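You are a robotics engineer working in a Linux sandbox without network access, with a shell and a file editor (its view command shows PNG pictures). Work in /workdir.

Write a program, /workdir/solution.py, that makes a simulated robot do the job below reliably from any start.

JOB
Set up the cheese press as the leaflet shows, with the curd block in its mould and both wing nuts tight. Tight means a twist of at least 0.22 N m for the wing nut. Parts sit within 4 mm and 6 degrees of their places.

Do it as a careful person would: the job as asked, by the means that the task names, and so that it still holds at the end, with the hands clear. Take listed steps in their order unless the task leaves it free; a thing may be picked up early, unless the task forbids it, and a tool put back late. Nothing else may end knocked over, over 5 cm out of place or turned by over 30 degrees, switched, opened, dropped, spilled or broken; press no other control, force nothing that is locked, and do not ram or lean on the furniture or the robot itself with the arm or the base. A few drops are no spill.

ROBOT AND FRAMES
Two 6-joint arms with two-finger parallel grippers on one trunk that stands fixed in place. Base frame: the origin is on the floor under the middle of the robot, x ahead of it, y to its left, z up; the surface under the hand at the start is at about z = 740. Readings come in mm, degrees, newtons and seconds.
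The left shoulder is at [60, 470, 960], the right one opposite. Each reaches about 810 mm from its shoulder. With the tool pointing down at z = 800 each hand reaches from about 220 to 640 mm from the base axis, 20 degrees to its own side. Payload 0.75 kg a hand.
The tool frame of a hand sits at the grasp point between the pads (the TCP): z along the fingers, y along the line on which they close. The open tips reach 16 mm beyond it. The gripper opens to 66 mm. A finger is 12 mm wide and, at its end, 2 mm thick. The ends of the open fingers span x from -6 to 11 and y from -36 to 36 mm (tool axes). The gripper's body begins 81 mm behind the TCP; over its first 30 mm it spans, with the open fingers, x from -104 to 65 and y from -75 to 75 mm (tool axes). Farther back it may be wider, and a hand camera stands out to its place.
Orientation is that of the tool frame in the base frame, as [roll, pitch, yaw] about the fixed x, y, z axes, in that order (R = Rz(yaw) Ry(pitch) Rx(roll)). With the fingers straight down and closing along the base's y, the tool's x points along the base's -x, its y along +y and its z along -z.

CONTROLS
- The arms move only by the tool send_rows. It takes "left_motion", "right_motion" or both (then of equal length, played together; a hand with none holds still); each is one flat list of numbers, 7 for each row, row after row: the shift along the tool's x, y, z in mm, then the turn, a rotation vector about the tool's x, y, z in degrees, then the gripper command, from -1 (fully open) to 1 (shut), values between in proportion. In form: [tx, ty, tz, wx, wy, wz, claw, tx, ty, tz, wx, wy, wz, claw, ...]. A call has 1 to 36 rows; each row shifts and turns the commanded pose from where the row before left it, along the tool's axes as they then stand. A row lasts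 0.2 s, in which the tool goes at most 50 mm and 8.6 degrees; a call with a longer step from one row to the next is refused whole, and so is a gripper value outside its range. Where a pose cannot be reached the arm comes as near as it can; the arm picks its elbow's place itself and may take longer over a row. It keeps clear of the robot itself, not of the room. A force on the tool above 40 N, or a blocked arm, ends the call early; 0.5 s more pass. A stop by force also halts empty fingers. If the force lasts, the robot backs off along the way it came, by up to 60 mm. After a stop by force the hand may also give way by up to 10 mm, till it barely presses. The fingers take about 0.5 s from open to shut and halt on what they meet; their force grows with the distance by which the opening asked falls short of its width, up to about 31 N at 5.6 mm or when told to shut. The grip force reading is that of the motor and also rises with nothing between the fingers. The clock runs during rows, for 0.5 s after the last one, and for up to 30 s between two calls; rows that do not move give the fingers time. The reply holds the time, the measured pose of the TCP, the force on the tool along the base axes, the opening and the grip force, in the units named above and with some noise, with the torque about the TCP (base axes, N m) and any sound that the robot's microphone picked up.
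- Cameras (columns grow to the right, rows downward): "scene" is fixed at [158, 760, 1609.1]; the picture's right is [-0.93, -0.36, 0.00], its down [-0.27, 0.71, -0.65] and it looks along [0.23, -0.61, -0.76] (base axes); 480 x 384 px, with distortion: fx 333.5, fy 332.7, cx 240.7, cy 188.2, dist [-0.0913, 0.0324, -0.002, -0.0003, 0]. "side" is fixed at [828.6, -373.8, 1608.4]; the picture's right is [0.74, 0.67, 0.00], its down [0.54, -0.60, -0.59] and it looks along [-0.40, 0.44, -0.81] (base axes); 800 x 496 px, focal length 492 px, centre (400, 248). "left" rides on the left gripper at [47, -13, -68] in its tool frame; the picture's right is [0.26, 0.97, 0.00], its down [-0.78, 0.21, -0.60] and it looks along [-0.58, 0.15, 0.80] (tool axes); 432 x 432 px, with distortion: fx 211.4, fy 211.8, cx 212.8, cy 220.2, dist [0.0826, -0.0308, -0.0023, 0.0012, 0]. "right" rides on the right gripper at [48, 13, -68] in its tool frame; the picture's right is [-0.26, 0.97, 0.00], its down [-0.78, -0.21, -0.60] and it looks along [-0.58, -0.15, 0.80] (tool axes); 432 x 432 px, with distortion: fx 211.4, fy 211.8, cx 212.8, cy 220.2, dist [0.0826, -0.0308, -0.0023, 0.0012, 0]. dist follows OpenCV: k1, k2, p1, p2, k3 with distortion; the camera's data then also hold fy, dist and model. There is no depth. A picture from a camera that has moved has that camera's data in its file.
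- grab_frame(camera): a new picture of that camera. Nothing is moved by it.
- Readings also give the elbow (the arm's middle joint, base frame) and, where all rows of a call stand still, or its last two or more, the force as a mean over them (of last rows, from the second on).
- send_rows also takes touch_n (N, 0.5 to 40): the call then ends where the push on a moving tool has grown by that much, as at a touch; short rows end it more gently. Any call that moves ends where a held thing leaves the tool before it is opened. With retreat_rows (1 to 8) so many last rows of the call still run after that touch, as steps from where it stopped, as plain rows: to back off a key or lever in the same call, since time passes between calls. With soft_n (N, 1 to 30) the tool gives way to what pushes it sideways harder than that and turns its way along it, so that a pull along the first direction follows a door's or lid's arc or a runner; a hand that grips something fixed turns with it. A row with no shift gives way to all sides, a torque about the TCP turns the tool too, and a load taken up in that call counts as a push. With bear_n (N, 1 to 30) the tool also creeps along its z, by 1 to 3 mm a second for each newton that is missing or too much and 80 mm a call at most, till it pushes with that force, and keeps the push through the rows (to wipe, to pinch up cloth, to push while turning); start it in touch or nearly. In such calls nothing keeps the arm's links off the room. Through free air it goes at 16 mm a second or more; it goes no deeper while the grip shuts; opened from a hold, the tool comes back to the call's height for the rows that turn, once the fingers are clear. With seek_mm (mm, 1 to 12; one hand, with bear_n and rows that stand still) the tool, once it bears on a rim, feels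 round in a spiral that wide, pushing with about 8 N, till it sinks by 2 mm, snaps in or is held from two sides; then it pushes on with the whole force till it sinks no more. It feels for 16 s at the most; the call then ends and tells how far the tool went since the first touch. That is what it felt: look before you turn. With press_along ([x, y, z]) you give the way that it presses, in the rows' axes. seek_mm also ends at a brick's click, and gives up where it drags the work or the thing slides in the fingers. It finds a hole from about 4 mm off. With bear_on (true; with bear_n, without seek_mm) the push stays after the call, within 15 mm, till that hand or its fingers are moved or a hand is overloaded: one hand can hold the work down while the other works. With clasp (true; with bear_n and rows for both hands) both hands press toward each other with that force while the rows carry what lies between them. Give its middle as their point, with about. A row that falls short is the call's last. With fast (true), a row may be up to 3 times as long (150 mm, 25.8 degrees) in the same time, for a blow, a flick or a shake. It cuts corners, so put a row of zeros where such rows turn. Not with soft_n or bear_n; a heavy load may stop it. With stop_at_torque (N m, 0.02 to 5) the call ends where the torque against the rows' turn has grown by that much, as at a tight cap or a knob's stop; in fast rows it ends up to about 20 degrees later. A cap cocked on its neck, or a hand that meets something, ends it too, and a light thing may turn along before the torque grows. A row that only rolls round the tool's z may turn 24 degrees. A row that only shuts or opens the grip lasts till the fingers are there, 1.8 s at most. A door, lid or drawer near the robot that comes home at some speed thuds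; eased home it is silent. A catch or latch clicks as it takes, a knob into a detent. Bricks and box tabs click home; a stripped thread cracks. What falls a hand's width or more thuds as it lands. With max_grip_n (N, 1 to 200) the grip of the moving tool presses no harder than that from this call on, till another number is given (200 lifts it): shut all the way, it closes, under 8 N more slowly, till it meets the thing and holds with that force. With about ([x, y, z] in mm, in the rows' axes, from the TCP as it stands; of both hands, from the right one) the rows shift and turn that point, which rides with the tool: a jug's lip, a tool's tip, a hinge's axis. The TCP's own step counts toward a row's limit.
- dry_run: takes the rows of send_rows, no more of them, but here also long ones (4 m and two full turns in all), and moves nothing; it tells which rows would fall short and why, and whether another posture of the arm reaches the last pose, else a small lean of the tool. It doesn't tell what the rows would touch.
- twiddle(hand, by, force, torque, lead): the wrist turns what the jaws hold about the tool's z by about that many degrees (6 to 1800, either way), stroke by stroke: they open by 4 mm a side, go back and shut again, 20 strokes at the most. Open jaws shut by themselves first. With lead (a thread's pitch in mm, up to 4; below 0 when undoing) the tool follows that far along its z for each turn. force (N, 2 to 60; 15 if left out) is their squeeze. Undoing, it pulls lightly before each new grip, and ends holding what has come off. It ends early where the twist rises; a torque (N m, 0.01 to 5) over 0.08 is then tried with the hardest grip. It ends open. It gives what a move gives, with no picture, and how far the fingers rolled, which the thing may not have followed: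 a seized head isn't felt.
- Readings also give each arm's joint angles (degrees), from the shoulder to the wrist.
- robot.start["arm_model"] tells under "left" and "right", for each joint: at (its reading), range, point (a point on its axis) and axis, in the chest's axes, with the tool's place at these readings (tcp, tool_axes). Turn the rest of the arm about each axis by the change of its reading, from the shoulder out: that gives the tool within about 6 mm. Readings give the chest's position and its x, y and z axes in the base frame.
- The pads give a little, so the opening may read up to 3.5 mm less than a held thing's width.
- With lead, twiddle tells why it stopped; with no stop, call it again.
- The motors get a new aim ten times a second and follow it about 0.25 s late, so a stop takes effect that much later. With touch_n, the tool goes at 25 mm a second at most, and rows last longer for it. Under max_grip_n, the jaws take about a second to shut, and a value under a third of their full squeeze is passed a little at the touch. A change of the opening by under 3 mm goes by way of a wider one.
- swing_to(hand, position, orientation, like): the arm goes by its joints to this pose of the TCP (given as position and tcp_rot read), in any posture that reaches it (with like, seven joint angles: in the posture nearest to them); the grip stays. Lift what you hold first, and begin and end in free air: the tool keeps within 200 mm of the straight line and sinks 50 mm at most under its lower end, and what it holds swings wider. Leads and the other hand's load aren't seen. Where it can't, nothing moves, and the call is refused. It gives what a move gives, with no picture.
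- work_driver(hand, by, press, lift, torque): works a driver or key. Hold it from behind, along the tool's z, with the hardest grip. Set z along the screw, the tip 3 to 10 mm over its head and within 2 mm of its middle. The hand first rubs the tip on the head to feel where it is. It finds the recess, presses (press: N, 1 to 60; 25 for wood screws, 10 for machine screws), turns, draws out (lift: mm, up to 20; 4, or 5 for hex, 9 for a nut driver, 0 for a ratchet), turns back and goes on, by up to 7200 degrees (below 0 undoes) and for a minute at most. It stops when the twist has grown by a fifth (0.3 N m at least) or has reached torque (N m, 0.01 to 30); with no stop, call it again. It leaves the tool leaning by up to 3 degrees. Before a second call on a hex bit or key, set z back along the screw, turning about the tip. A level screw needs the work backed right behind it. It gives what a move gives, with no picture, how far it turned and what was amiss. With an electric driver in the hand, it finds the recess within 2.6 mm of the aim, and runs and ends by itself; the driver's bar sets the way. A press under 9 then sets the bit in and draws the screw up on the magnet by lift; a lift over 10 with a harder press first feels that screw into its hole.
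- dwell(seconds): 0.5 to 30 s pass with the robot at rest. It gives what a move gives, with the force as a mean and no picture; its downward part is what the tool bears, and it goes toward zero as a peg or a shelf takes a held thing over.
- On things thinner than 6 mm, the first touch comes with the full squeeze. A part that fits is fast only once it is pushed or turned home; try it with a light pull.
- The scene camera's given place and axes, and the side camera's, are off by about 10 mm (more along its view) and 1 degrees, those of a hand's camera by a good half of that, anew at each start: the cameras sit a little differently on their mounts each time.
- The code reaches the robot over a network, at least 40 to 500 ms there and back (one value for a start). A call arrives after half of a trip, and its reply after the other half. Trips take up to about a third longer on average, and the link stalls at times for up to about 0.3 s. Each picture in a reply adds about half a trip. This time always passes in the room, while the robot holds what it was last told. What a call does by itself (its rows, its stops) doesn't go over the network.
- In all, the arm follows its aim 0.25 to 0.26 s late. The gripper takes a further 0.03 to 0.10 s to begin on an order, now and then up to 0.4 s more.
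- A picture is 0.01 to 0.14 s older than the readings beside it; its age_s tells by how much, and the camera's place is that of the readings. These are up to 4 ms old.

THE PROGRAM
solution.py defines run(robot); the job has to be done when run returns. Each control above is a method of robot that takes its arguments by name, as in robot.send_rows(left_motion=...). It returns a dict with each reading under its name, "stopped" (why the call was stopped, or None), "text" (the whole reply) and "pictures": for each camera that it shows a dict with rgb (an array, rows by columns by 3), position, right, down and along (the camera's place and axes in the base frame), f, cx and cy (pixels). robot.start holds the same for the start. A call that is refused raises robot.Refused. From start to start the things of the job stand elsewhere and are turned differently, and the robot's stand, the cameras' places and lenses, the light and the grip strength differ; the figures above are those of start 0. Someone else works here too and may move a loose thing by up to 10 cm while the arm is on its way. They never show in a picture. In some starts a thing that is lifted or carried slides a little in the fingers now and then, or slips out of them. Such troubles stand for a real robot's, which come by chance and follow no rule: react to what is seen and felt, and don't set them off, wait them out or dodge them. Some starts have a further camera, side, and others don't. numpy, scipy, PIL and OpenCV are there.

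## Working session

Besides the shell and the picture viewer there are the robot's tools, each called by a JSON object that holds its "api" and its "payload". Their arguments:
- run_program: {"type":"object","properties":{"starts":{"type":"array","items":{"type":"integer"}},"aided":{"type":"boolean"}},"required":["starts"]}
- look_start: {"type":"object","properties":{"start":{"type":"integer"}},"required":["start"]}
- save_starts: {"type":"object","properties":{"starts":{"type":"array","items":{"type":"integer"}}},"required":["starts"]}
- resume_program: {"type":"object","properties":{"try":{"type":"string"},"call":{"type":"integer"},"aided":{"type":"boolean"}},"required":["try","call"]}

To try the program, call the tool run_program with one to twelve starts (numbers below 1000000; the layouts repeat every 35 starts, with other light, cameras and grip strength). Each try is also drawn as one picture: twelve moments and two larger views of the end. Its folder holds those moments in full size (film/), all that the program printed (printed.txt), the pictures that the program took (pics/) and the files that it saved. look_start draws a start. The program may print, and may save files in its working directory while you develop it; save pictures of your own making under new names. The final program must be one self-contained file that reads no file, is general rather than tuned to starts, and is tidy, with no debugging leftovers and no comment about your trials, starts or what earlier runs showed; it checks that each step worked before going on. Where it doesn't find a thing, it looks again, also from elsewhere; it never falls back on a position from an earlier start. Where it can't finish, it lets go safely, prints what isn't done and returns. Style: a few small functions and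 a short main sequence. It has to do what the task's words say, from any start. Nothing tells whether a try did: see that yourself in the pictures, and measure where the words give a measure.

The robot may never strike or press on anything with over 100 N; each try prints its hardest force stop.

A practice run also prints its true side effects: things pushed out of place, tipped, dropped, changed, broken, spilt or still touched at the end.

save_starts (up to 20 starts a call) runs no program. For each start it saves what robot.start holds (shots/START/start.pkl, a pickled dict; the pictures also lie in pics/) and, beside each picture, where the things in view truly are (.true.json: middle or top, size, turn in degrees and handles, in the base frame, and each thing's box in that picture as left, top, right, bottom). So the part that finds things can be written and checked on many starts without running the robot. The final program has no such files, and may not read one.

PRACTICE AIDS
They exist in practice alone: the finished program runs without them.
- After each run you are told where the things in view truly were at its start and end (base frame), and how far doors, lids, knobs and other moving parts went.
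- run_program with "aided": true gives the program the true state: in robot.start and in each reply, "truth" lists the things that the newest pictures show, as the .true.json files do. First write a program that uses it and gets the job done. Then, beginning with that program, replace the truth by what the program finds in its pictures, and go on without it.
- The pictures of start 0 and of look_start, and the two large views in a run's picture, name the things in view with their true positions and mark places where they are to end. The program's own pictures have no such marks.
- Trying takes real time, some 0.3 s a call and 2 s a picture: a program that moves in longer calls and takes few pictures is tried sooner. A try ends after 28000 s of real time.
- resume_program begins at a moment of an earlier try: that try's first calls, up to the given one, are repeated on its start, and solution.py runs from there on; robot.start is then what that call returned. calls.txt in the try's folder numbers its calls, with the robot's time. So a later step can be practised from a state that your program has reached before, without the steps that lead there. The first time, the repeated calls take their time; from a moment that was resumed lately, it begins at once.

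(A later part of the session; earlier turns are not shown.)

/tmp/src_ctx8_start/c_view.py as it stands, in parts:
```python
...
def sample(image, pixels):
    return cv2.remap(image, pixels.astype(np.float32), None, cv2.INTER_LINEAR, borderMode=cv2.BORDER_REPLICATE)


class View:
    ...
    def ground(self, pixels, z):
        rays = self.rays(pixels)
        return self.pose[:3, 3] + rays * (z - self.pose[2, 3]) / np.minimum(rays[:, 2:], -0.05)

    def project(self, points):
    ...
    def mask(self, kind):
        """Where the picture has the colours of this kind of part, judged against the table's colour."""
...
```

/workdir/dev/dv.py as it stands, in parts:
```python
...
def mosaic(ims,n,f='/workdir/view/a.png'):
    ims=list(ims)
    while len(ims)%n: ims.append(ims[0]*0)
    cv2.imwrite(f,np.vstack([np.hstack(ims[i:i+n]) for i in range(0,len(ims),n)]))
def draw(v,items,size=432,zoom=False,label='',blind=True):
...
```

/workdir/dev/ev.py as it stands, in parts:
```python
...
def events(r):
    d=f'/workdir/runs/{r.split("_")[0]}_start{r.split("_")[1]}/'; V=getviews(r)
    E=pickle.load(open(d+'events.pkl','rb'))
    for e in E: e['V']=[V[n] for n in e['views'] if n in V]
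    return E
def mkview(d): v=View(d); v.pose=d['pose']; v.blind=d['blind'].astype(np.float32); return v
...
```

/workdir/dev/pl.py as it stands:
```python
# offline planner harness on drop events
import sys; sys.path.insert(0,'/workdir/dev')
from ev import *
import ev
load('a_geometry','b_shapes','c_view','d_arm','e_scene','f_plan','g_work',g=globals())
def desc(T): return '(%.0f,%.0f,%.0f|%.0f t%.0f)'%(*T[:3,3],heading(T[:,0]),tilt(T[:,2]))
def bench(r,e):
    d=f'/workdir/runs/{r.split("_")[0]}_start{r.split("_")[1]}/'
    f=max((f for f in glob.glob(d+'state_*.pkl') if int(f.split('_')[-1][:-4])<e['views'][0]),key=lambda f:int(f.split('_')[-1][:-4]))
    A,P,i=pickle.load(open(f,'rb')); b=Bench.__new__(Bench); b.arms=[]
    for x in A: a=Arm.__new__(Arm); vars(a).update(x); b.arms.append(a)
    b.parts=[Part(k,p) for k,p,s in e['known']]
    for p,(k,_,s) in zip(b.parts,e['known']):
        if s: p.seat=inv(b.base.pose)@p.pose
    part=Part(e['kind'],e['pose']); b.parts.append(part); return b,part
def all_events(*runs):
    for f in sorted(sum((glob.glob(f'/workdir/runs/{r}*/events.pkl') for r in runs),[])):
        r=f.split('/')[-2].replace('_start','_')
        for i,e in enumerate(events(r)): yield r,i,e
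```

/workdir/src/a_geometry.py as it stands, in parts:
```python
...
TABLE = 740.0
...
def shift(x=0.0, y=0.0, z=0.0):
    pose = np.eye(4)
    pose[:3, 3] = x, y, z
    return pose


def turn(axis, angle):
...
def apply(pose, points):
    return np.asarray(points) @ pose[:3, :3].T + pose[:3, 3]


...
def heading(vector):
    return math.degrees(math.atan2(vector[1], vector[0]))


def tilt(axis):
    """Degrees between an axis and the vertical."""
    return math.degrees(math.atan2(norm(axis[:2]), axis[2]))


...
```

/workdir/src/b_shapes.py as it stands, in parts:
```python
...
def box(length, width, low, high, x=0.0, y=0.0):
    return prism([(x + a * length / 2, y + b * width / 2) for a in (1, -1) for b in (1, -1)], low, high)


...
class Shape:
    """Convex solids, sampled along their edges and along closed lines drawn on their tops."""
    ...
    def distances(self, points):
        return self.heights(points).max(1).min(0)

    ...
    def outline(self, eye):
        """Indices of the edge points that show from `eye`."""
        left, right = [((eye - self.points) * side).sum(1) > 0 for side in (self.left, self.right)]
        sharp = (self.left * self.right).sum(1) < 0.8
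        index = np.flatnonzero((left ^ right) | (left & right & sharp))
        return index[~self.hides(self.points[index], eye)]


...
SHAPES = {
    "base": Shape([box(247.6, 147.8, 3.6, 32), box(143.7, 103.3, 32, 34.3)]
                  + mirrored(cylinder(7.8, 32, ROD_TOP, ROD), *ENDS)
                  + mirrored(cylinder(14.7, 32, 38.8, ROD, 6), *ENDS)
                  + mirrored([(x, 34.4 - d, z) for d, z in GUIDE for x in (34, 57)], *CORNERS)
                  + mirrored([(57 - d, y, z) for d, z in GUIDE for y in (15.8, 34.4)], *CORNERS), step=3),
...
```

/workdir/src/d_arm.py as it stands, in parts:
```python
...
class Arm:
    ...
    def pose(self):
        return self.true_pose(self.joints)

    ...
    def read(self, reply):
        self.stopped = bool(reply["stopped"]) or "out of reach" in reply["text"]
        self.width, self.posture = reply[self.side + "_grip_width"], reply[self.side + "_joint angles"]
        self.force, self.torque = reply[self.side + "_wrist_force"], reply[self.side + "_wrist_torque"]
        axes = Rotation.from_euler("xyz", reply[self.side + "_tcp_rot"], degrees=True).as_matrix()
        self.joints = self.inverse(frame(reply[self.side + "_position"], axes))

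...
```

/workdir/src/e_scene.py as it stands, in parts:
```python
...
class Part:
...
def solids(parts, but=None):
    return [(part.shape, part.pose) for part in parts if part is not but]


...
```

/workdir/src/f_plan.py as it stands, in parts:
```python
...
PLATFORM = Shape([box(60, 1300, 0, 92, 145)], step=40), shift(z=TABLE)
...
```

View /workdir/view/a.png

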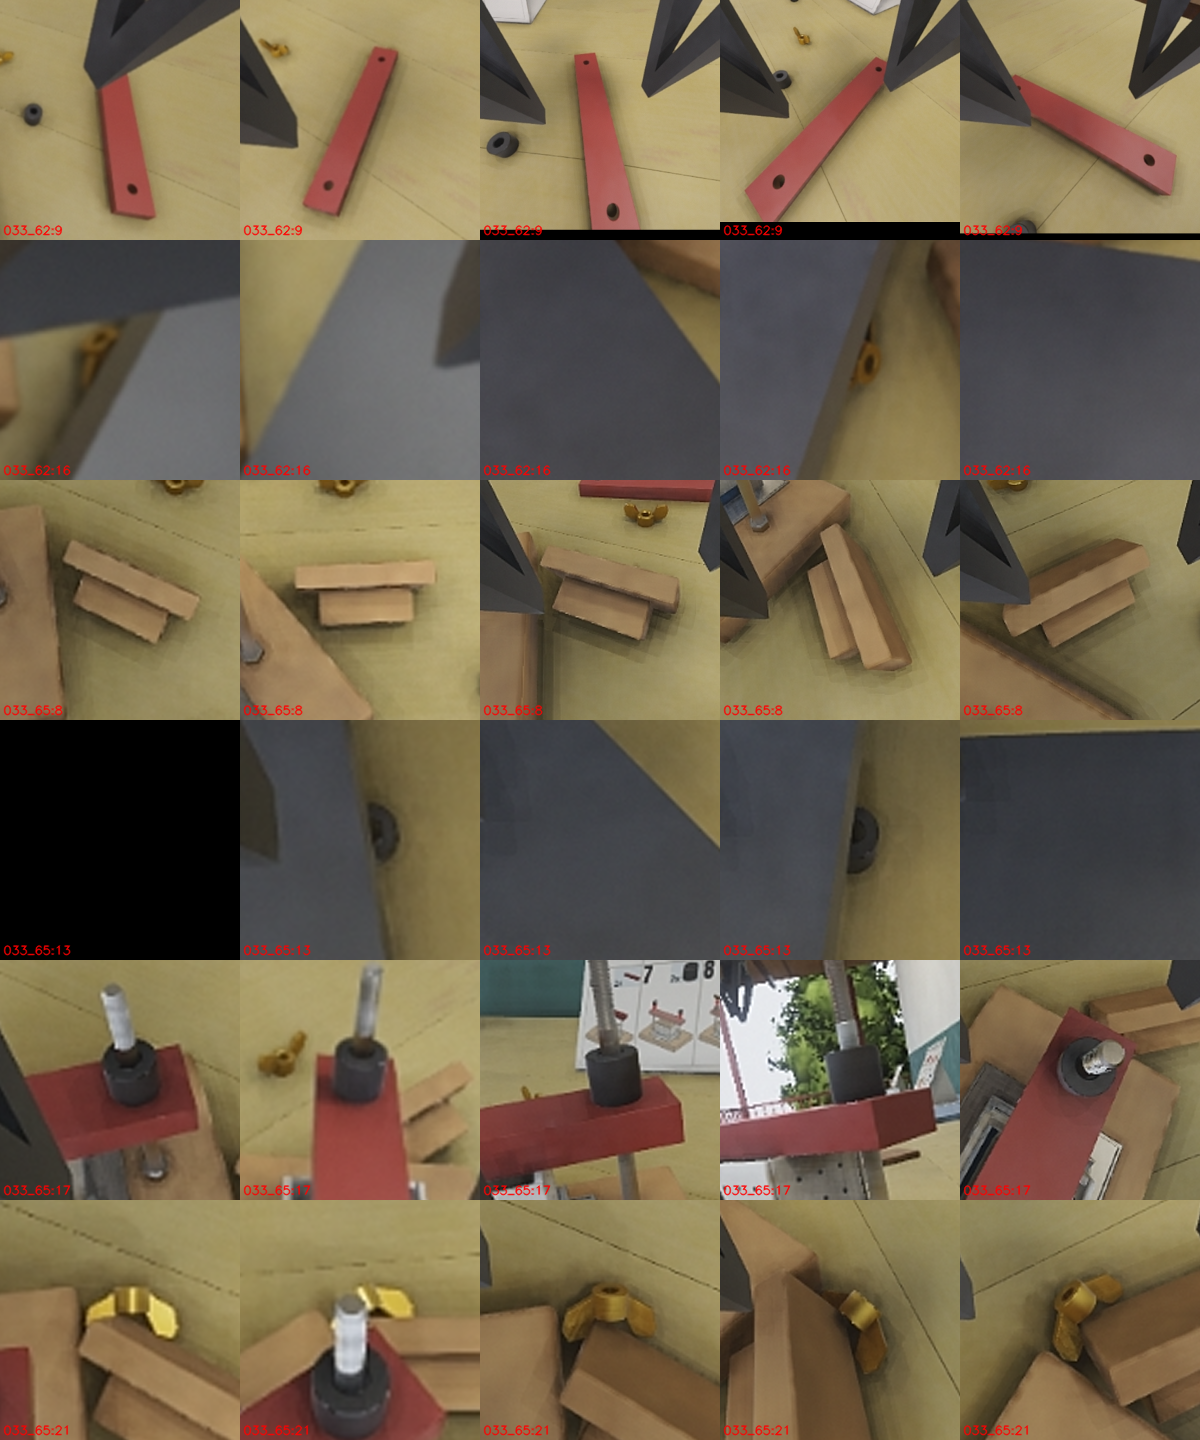

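```bash
cd /workdir; python3 - <<'E'
exec(open('/workdir/dev/pl.py').read())
ims=[]
for r,k,idx in (('033_62',16,(0,-4,-2)),('033_65',13,(-4,-2)),('032_57',9,(0,1,-2))):
    e=events(r)[k]
    for i in idx:
        v=mkview(e['V'][i]); print(r,v.pose[:3,3]); ims.append(draw(v,[(Shape([box(60,1300,0,92,145)],step=6),PLATFORM[1],(0,255,0))],size=300,blind=False,label=r))
mosaic(ims,4)
E
```

```text
033_62 [ 216.05  125.84 1051.56]
033_62 [ 136.8    60.03 1052.94]
033_62 [ 195.87 -121.21  949.62]
033_65 [ 190.84 -284.72 1075.47]
033_65 [ 187.29 -306.32  962.74]
032_57 [ 245.55 -170.11 1064.92]
032_57 [ 326.67 -235.65 1066.02]
032_57 [ 263.32 -203.34  901.12]
```

View /workdir/view/a.png

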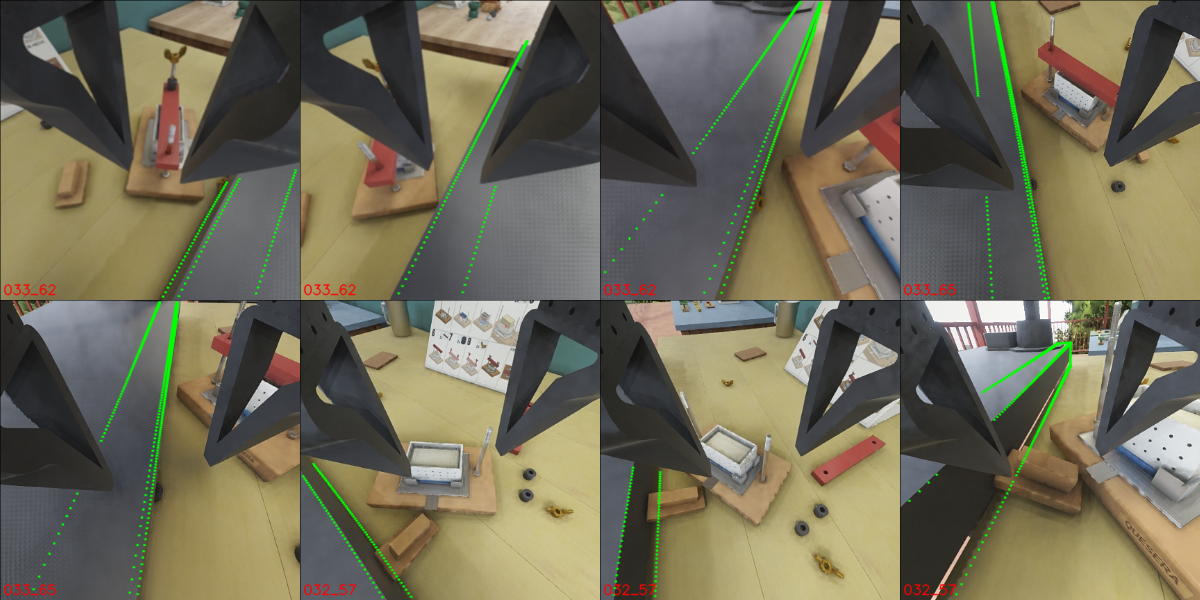

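View /workdir/start0/pics/000_side.png

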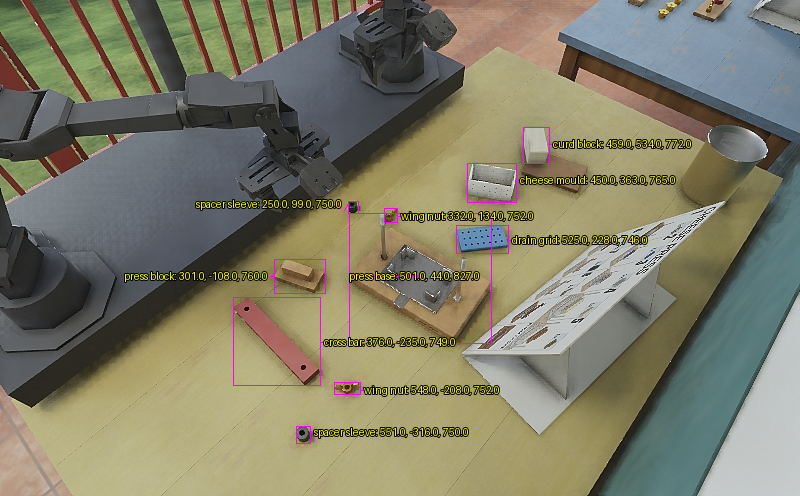

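```bash
cd /workdir; cat > dev/hunt0.py <<'E'
def clues(view, kind, others):
    """Per pixel: the doubled direction of edges that no known part accounts for, and whether the colour is the part's."""
    dx, dy = [cv2.Sobel(view.features, cv2.CV_32F, *order, scale=1 / 8) for order in ((1, 0), (0, 1))]
    energy, colour = (dx ** 2 + dy ** 2).sum(2), view.mask(kind)
    fresh = cv2.dilate(colour, np.ones((5, 5))) & (cv2.dilate(view.blind, np.ones((5, 5))) == 0)
    for shape, pose in others:
        for pixel in view.outline(shape, pose, others)[1].round().astype(int):
            cv2.circle(fresh, pixel.tolist(), 3, 0, -1)
    weight = fresh / (energy + 0.05 ** 2)
    return np.dstack([(dx ** 2 - dy ** 2).sum(2) * weight, 2 * (dx * dy).sum(2) * weight, (colour - 0.5) * (1 - view.blind)]).astype(np.float32)


def rate(shape, poses, views, maps):
    """How well the shape's outline follows the clues in all views, for each of many poses."""
    index = np.linspace(0, len(shape.points) - 1, 70).astype(int)
    inward = shape.left[index] + shape.right[index]
    points, tangents, left, right, inward = [values @ poses[:, :3, :3].transpose(0, 2, 1)
        for values in (shape.points[index], shape.tangents[index], shape.left[index], shape.right[index], -inward * 1.5)]
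    points += poses[:, None, :3, 3]
    total = 0
    for view, clue in zip(views, maps):
        rays = view.pose[:3, 3] - points
        facing = 1 * ((rays * left).sum(2) > 0) + ((rays * right).sum(2) > 0)
        pixels = view.project(points)
        u, v = (view.project(points + tangents) - pixels).transpose(2, 0, 1)
        cos, sin, _ = sample(clue, pixels).transpose(2, 0, 1)
        edge = ((v * v - u * u) * cos - 2 * u * v * sin) / (u * u + v * v + 1e-9)
        colour = sample(clue, view.project(points + inward))[..., 2]
        weights = np.array((0, 1, 0.4))[facing] * np.sqrt(u * u + v * v)
        total += (weights * (edge + COLOUR * colour)).sum(1) / (weights.sum(1) + 1e-9)
    return total / len(views)

COLOUR = 0.25

def scatter(poses, middle, mm, degrees):
    steps = np.tile(np.eye(4), (len(poses), 1, 1))
    steps[:, :3, :3] = Rotation.from_rotvec(np.random.normal(size=(len(poses), 3)) * degrees, degrees=True).as_matrix()
    steps[:, :3, 3] = np.random.normal(size=(len(poses), 3)) * mm
    return poses @ shift(*middle) @ steps @ shift(*-middle)


def grounded(shape, poses):
    poses[:, 2, 3] += np.maximum(TABLE - 1 - (poses[:, 2, :3] @ shape.corners.T).min(1) - poses[:, 2, 3], 0)
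    return poses


def hunt(views, kind, known, hints=()):
    shape, others = SHAPES[kind], solids(known)
    middle = np.array((0, 0, shape.corners[:, 2].max() / 2))
    maps = [clues(view, kind, others) for view in views]
    def blurred(mm):
        sigma = mm * 0.75
        return [cv2.GaussianBlur(clue, (0, 0), sigma) * np.float32((sigma, sigma, 1)) for clue in maps]
    spots = []
    heat = [cv2.GaussianBlur(norm(clue[..., :2], axis=2), (0, 0), 2 + shape.radius / 8) * (clue[..., 2] > 0) + 1e-9 for clue in maps]
    for view, h in zip(views, heat):
        pixels = np.c_[np.unravel_index(np.random.choice(h.size, 6000, p=h.ravel() / h.sum(dtype=float)), h.shape)[::-1]]
        z = TABLE + np.random.choice((12, 25, 200), (6000, 1)) * np.random.random((6000, 1)) + middle[2] * .6
        spots.append(view.ground(pixels, z))
    spots = np.vstack(spots)
    spots = spots[(spots[:, 0] > 150) & (spots[:, 0] < 860) & (abs(spots[:, 1]) < 650)]
    spots = spots[(spots[:, 2] < TABLE + 50) | (np.min([other.distances(apply(inv(place), spots)) for other, place in others], axis=0) < shape.radius / 2 + 10)]
    votes = sum(np.sqrt(sample(h, view.project(spots[None]))[0]) for view, h in zip(views, heat))
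    spots = spots[np.random.choice(len(spots), 16000, p=votes ** 3 / (votes ** 3).sum(dtype=float))] if len(spots) else spots
    hull = ConvexHull(shape.corners)
    areas = norm(np.cross(*np.diff(hull.points[hull.simplices], axis=1).transpose(1, 0, 2)), axis=1)
    rests = np.array([turn("y", -tilt(-n)) @ turn("z", -heading(-n)) for n in hull.equations[:, :3]])
    poses = np.tile(np.eye(4), (len(spots), 1, 1))
    poses[:, :3, :3] = Rotation.from_euler("z", np.random.random((len(spots), 1)) * 360, degrees=True).as_matrix()
    poses[:, :3, 3] = spots
    poses = poses @ rests[np.random.choice(len(areas), len(spots), p=areas / areas.sum())] @ shift(*-middle)
    poses = grounded(shape, poses)
    grain = 2.5 + shape.radius / 20
    scores = rate(shape, poses, views, blurred(grain))
    for count, mm in ((600, grain), (300, grain * 0.7), (100, grain * 0.5), (40, 1.5)):
        poses = np.r_[poses[np.argsort(-scores)[:count]], np.reshape(hints, (-1, 4, 4))]
        clue = blurred(max(mm, 1.5))
        scores = rate(shape, poses, views, clue)
        for _ in range(6000 // count if count > 100 else 25):
            trials = grounded(shape, scatter(poses, middle, mm * 0.6, mm * 40 / shape.corners[:, 1:].max()))
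            rated = rate(shape, trials, views, clue)
            poses[rated > scores], scores = trials[rated > scores], np.maximum(rated, scores)
    order = np.argsort(-scores)
    return poses[order], scores[order]
E
cat > dev/ht.py <<'E'
import os; os.environ['OMP_NUM_THREADS']=os.environ['OPENBLAS_NUM_THREADS']='1'
exec(open('/workdir/dev/pl.py').read()); cv2.setNumThreads(1)
MID=dict(grid=6,mould=25,curd=20,block=20,bar=9,sleeve=10,nut=12)
def cases(*runs):
    out=[]; last=None
    for r,i,e in all_events(*runs):
        key=(r,e['kind'],e['truth']['tilt']//12,tuple(np.round(np.array(e['truth']['centre'])/20)))
        if key==last or len(e['V'])<len(e['views']) or r=='032_60' and i>4 or r=='033_65' and 15<i: continue
        last=key; out.append((r,i,e))
    return out
def judge(e,pose):
    t=e['truth']; k=e['kind']; d=apply(pose,(0,0,MID[k]))-t['centre']; a=tilt(pose[:,2]); b=t['tilt']
    if k not in('block','nut'): a,b=min(a,180-a),min(b,180-b)
    y=0 if k=='sleeve' else (heading(pose[:,0])-t['yaw']+90)%180-90
    return d,a-b,y
def show(e,pose):
    d,a,y=judge(e,pose); ok=norm(d[:2])<13 and abs(d[2])<6 and abs(a)<12 and abs(y)<12
    return ('ok ' if ok else 'pos' if norm(d[:2])<30 else 'BAD')+' %d,%d,%d t%d y%d'%(*d,a,y)
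def par(f,C):
    import multiprocessing as mp
    with mp.Pool(2) as p:
        for x in p.imap(f,range(len(C))):
            if x: print(x,flush=True)
E
cat > dev/h3.py <<'E'
exec(open('/workdir/dev/ht.py').read()); exec(open('/workdir/dev/hunt0.py').read())
C=cases('032','033')
def f(j):
    r,i,e=C[j]; V=[mkview(d) for d in e['V']]; known=[Part(k,p) for k,p,s in e['known']]; t=time.time()
    W=V[:3] if norm(e['start'][:2,3]-e['truth']['centre'][:2])<130 else V[3:e['wide']][-3:]
    P,S=hunt(W,e['kind'],known); a=show(e,P[0])+' s%.2f'%S[0]
    P,S=hunt(V[-3:],e['kind'],known)
    return f"{r}:{i} {e['kind']} t{e['truth']['tilt']} z{e['truth']['centre'][2]-740:.0f} | {a} | {show(e,P[0])} s{S[0]:.2f} {time.time()-t:.0f}s"
par(f,C)
E
time python3 dev/h3.py
```

```text
032_56:0 grid t0 z41 | pos 21,20,-10 t55 y1 s0.68 | ok  -1,0,1 t0 y0 s0.54 5s
032_56:1 mould t0 z25 | pos -3,-1,7 t0 y-1 s0.58 | ok  -1,-1,0 t1 y0 s0.59 5s
032_56:2 curd t42 z102 | BAD -8,-33,-62 t-22 y1 s0.56 | pos -8,-2,-73 t45 y0 s0.45 4s
032_56:3 curd t35 z103 | BAD -5,-33,-64 t-8 y-3 s0.52 | BAD -43,-1,-80 t54 y0 s0.53 4s
032_56:5 curd t36 z102 | BAD -13,-34,-58 t-6 y8 s0.54 | BAD -6,-29,-71 t-4 y1 s0.43 5s
032_57:0 grid t0 z6 | pos -26,13,27 t74 y2 s0.64 | ok  0,0,0 t0 y0 s0.72 4s
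032_57:1 mould t90 z29 | ok  0,1,3 t0 y1 s0.66 | ok  -2,-2,4 t-8 y0 s0.51 5s
032_57:2 mould t90 z29 | ok  0,0,1 t-1 y1 s0.65 | ok  0,0,0 t0 y0 s0.54 5s
032_57:3 mould t90 z29 | ok  0,0,1 t0 y0 s0.62 | ok  0,0,0 t0 y0 s0.51 5s
032_57:5 mould t90 z29 | ok  0,0,0 t0 y0 s0.63 | ok  0,0,0 t0 y0 s0.48 6s
032_57:6 mould t0 z25 | BAD 360,-169,29 t71 y8 s0.51 | ok  0,1,2 t3 y0 s0.44 5s
032_57:7 curd t20 z27 | ok  0,0,-1 t0 y0 s0.86 | ok  0,-1,-1 t-3 y-1 s0.68 5s
032_57:8 curd t5 z54 | BAD -40,-38,22 t27 y-4 s0.54 | pos 5,5,-3 t69 y-2 s0.51 5s
032_57:9 block t21 z35 | ok  2,0,2 t0 y0 s0.62 | ok  1,1,0 t0 y0 s0.47 5s
032_57:10 bar t180 z9 | pos -9,-1,20 t42 y-2 s0.60 | ok  2,-1,2 t6 y0 s0.61 5s
032_57:11 bar t180 z9 | ok  2,0,5 t2 y1 s0.68 | BAD 19,-26,3 t3 y0 s0.58 5s
032_58:0 grid t0 z6 | ok  -3,0,2 t2 y0 s0.65 | ok  -3,0,2 t3 y0 s0.79 5s
032_58:1 grid t12 z52 | pos 18,19,-5 t44 y-1 s0.69 | ok  -3,1,2 t5 y0 s0.73 5s
032_59:0 grid t22 z52 | pos 12,23,-13 t35 y7 s0.72 | ok  -4,4,0 t0 y0 s0.63 5s
032_60:0 grid t0 z41 | pos 18,1,11 t58 y74 s0.70 | ok  -2,-2,0 t4 y0 s0.62 5s
032_60:1 mould t90 z29 | ok  0,-2,1 t0 y0 s0.61 | ok  0,-5,0 t0 y0 s0.55 5s
032_60:2 mould t0 z25 | ok  0,-2,4 t1 y0 s0.71 | ok  0,-4,2 t1 y0 s0.61 6s
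032_60:3 mould t0 z25 | pos -1,-1,6 t81 y-1 s0.60 | ok  -1,-5,1 t1 y0 s0.63 5s
033_62:0 mould t0 z25 | ok  0,6,4 t2 y0 s0.66 | ok  1,6,2 t3 y0 s0.52 5s
033_62:1 mould t0 z72 | ok  7,5,-5 t3 y4 s0.38 | pos 5,9,-35 t15 y2 s0.28 5s
033_62:2 curd t47 z102 | BAD -7,-29,-66 t-29 y2 s0.44 | pos 13,-25,-53 t41 y-87 s0.42 4s
033_62:3 curd t90 z70 | BAD 35,-1,-10 t-31 y-79 s0.66 | BAD 18,-27,-22 t-3 y12 s0.50 4s
033_62:4 block t0 z117 | ok  4,1,1 t6 y1 s0.53 | ok  3,5,1 t5 y3 s0.47 4s
033_62:6 bar t0 z9 | pos 1,7,5 t12 y1 s0.70 | pos -7,12,9 t18 y3 s0.50 5s
033_62:7 bar t0 z9 | pos 0,3,12 t35 y0 s0.79 | pos 0,18,2 t0 y1 s0.54 4s
033_62:8 bar t0 z9 | pos 3,5,5 t14 y0 s0.79 | pos 7,6,3 t16 y1 s0.58 5s
033_62:9 bar t180 z9 | ok  3,4,4 t6 y0 s0.71 | pos 21,12,3 t2 y0 s0.52 4s
033_62:10 bar t180 z106 | pos 18,-16,2 t38 y0 s0.67 | BAD -9,31,-9 t29 y-1 s0.53 5s
033_62:11 bar t180 z106 | pos 5,3,-4 t19 y0 s0.67 | pos 26,-13,-12 t12 y4 s0.48 5s
033_62:13 sleeve t0 z43 | BAD 204,222,-29 t49 y0 s0.58 | ok  4,5,0 t3 y0 s0.75 4s
033_62:14 sleeve t0 z125 | BAD 246,219,-111 t49 y0 s0.56 | BAD -68,32,-82 t71 y0 s0.25 4s
033_62:15 nut t0 z184 | ok  6,3,0 t1 y0 s0.51 | BAD 194,43,-172 t2 y-79 s0.31 4s
033_62:16 nut t120 z8 | BAD 342,472,9 t-32 y-7 s0.04 | BAD 68,95,15 t-54 y-45 s0.04 4s
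033_65:0 grid t0 z6 | ok  9,-3,0 t0 y0 s0.69 | ok  8,-3,2 t3 y0 s0.82 5s
033_65:5 mould t90 z29 | ok  8,-4,0 t0 y0 s0.70 | ok  4,-6,3 t0 y-2 s0.50 5s
033_65:6 curd t0 z20 | ok  8,-2,0 t2 y0 s0.79 | ok  7,-4,1 t4 y0 s0.72 5s
033_65:7 block t180 z53 | BAD -49,-19,-30 t-10 y-37 s0.37 | pos 2,-4,-6 t-10 y-1 s0.28 4s
033_65:8 block t118 z19 | ok  4,-1,0 t1 y0 s0.61 | ok  4,-2,1 t4 y0 s0.51 5s
033_65:9 bar t0 z9 | pos 0,-2,9 t15 y0 s0.67 | ok  4,-4,1 t4 y0 s0.52 5s
033_65:10 bar t0 z9 | ok  4,-2,1 t4 y0 s0.71 | ok  -1,9,3 t4 y0 s0.55 5s
033_65:11 bar t180 z9 | ok  4,-7,0 t3 y0 s0.71 | pos 9,10,-1 t0 y0 s0.51 5s
033_65:12 bar t180 z106 | pos 15,3,-15 t19 y-7 s0.65 | BAD 35,-6,-43 t36 y12 s0.49 5s
033_65:13 sleeve t0 z10 | BAD 214,150,25 t24 y0 s0.52 | pos 5,-13,41 t20 y0 s0.30 4s
033_65:14 sleeve t0 z10 | ok  4,-2,1 t4 y0 s0.65 | ok  4,-3,0 t4 y0 s0.53 4s
033_65:15 sleeve t0 z125 | ok  5,-1,0 t8 y0 s0.53 | ok  6,-2,0 t5 y0 s0.44 5s
real	2m2.563s
user	3m43.861s
sys	0m14.487s
```

```bash
cd /workdir; ls; wc -l src/*.py dev/*.py
```

```text
dev
pics
runs
shots
solution.py
src
start0
view
    86 src/a_geometry.py
   114 src/b_shapes.py
   204 src/c_view.py
   221 src/d_arm.py
   119 src/e_scene.py
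   219 src/f_plan.py
   509 src/g_work.py
    15 dev/c1.py
     5 dev/c2.py
    12 dev/c3.py
    10 dev/crop.py
    53 dev/d_arm0.py
    39 dev/dv.py
    16 dev/e1.py
    17 dev/e2.py
    22 dev/e3.py
     6 dev/e4.py
    14 dev/e5.py
    13 dev/e6.py
    18 dev/e7.py
    13 dev/ed.py
    13 dev/errs.py
    24 dev/ev.py
     6 dev/g1.py
    13 dev/g2.py
    12 dev/g3.py
    26 dev/h1.py
    12 dev/h2.py
     9 dev/h3.py
    23 dev/ht.py
    84 dev/hunt0.py
    21 dev/k1.py
    33 dev/kin0.py
    30 dev/lib0.py
    18 dev/mock0.py
    64 dev/mock1.py
    12 dev/montage.py
    45 dev/n1.py
    11 dev/n2.py
    46 dev/p1.py
    12 dev/p2.py
    10 dev/pics.py
    19 dev/pl.py
    18 dev/s1.py
    18 dev/s2.py
    26 dev/t1.py
    23 dev/t2.py
    18 dev/t3.py
    27 dev/t4.py
    28 dev/t5.py
    34 dev/t6.py
    34 dev/t7.py
    29 dev/t8.py
    14 dev/truth.py
    14 dev/u1.py
    16 dev/u2.py
    25 dev/u3.py
    26 dev/u4.py
   146 dev/vis0.py
    14 dev/vm.py
    10 dev/vw.py
   126 dev/x_common.py
    87 dev/x_drop.py
    59 dev/x_nut.py
    37 dev/x_servo.py
    16 dev/x_strip.py
     6 dev/x_t.py
    18 dev/x_tight.py
  3137 total
```

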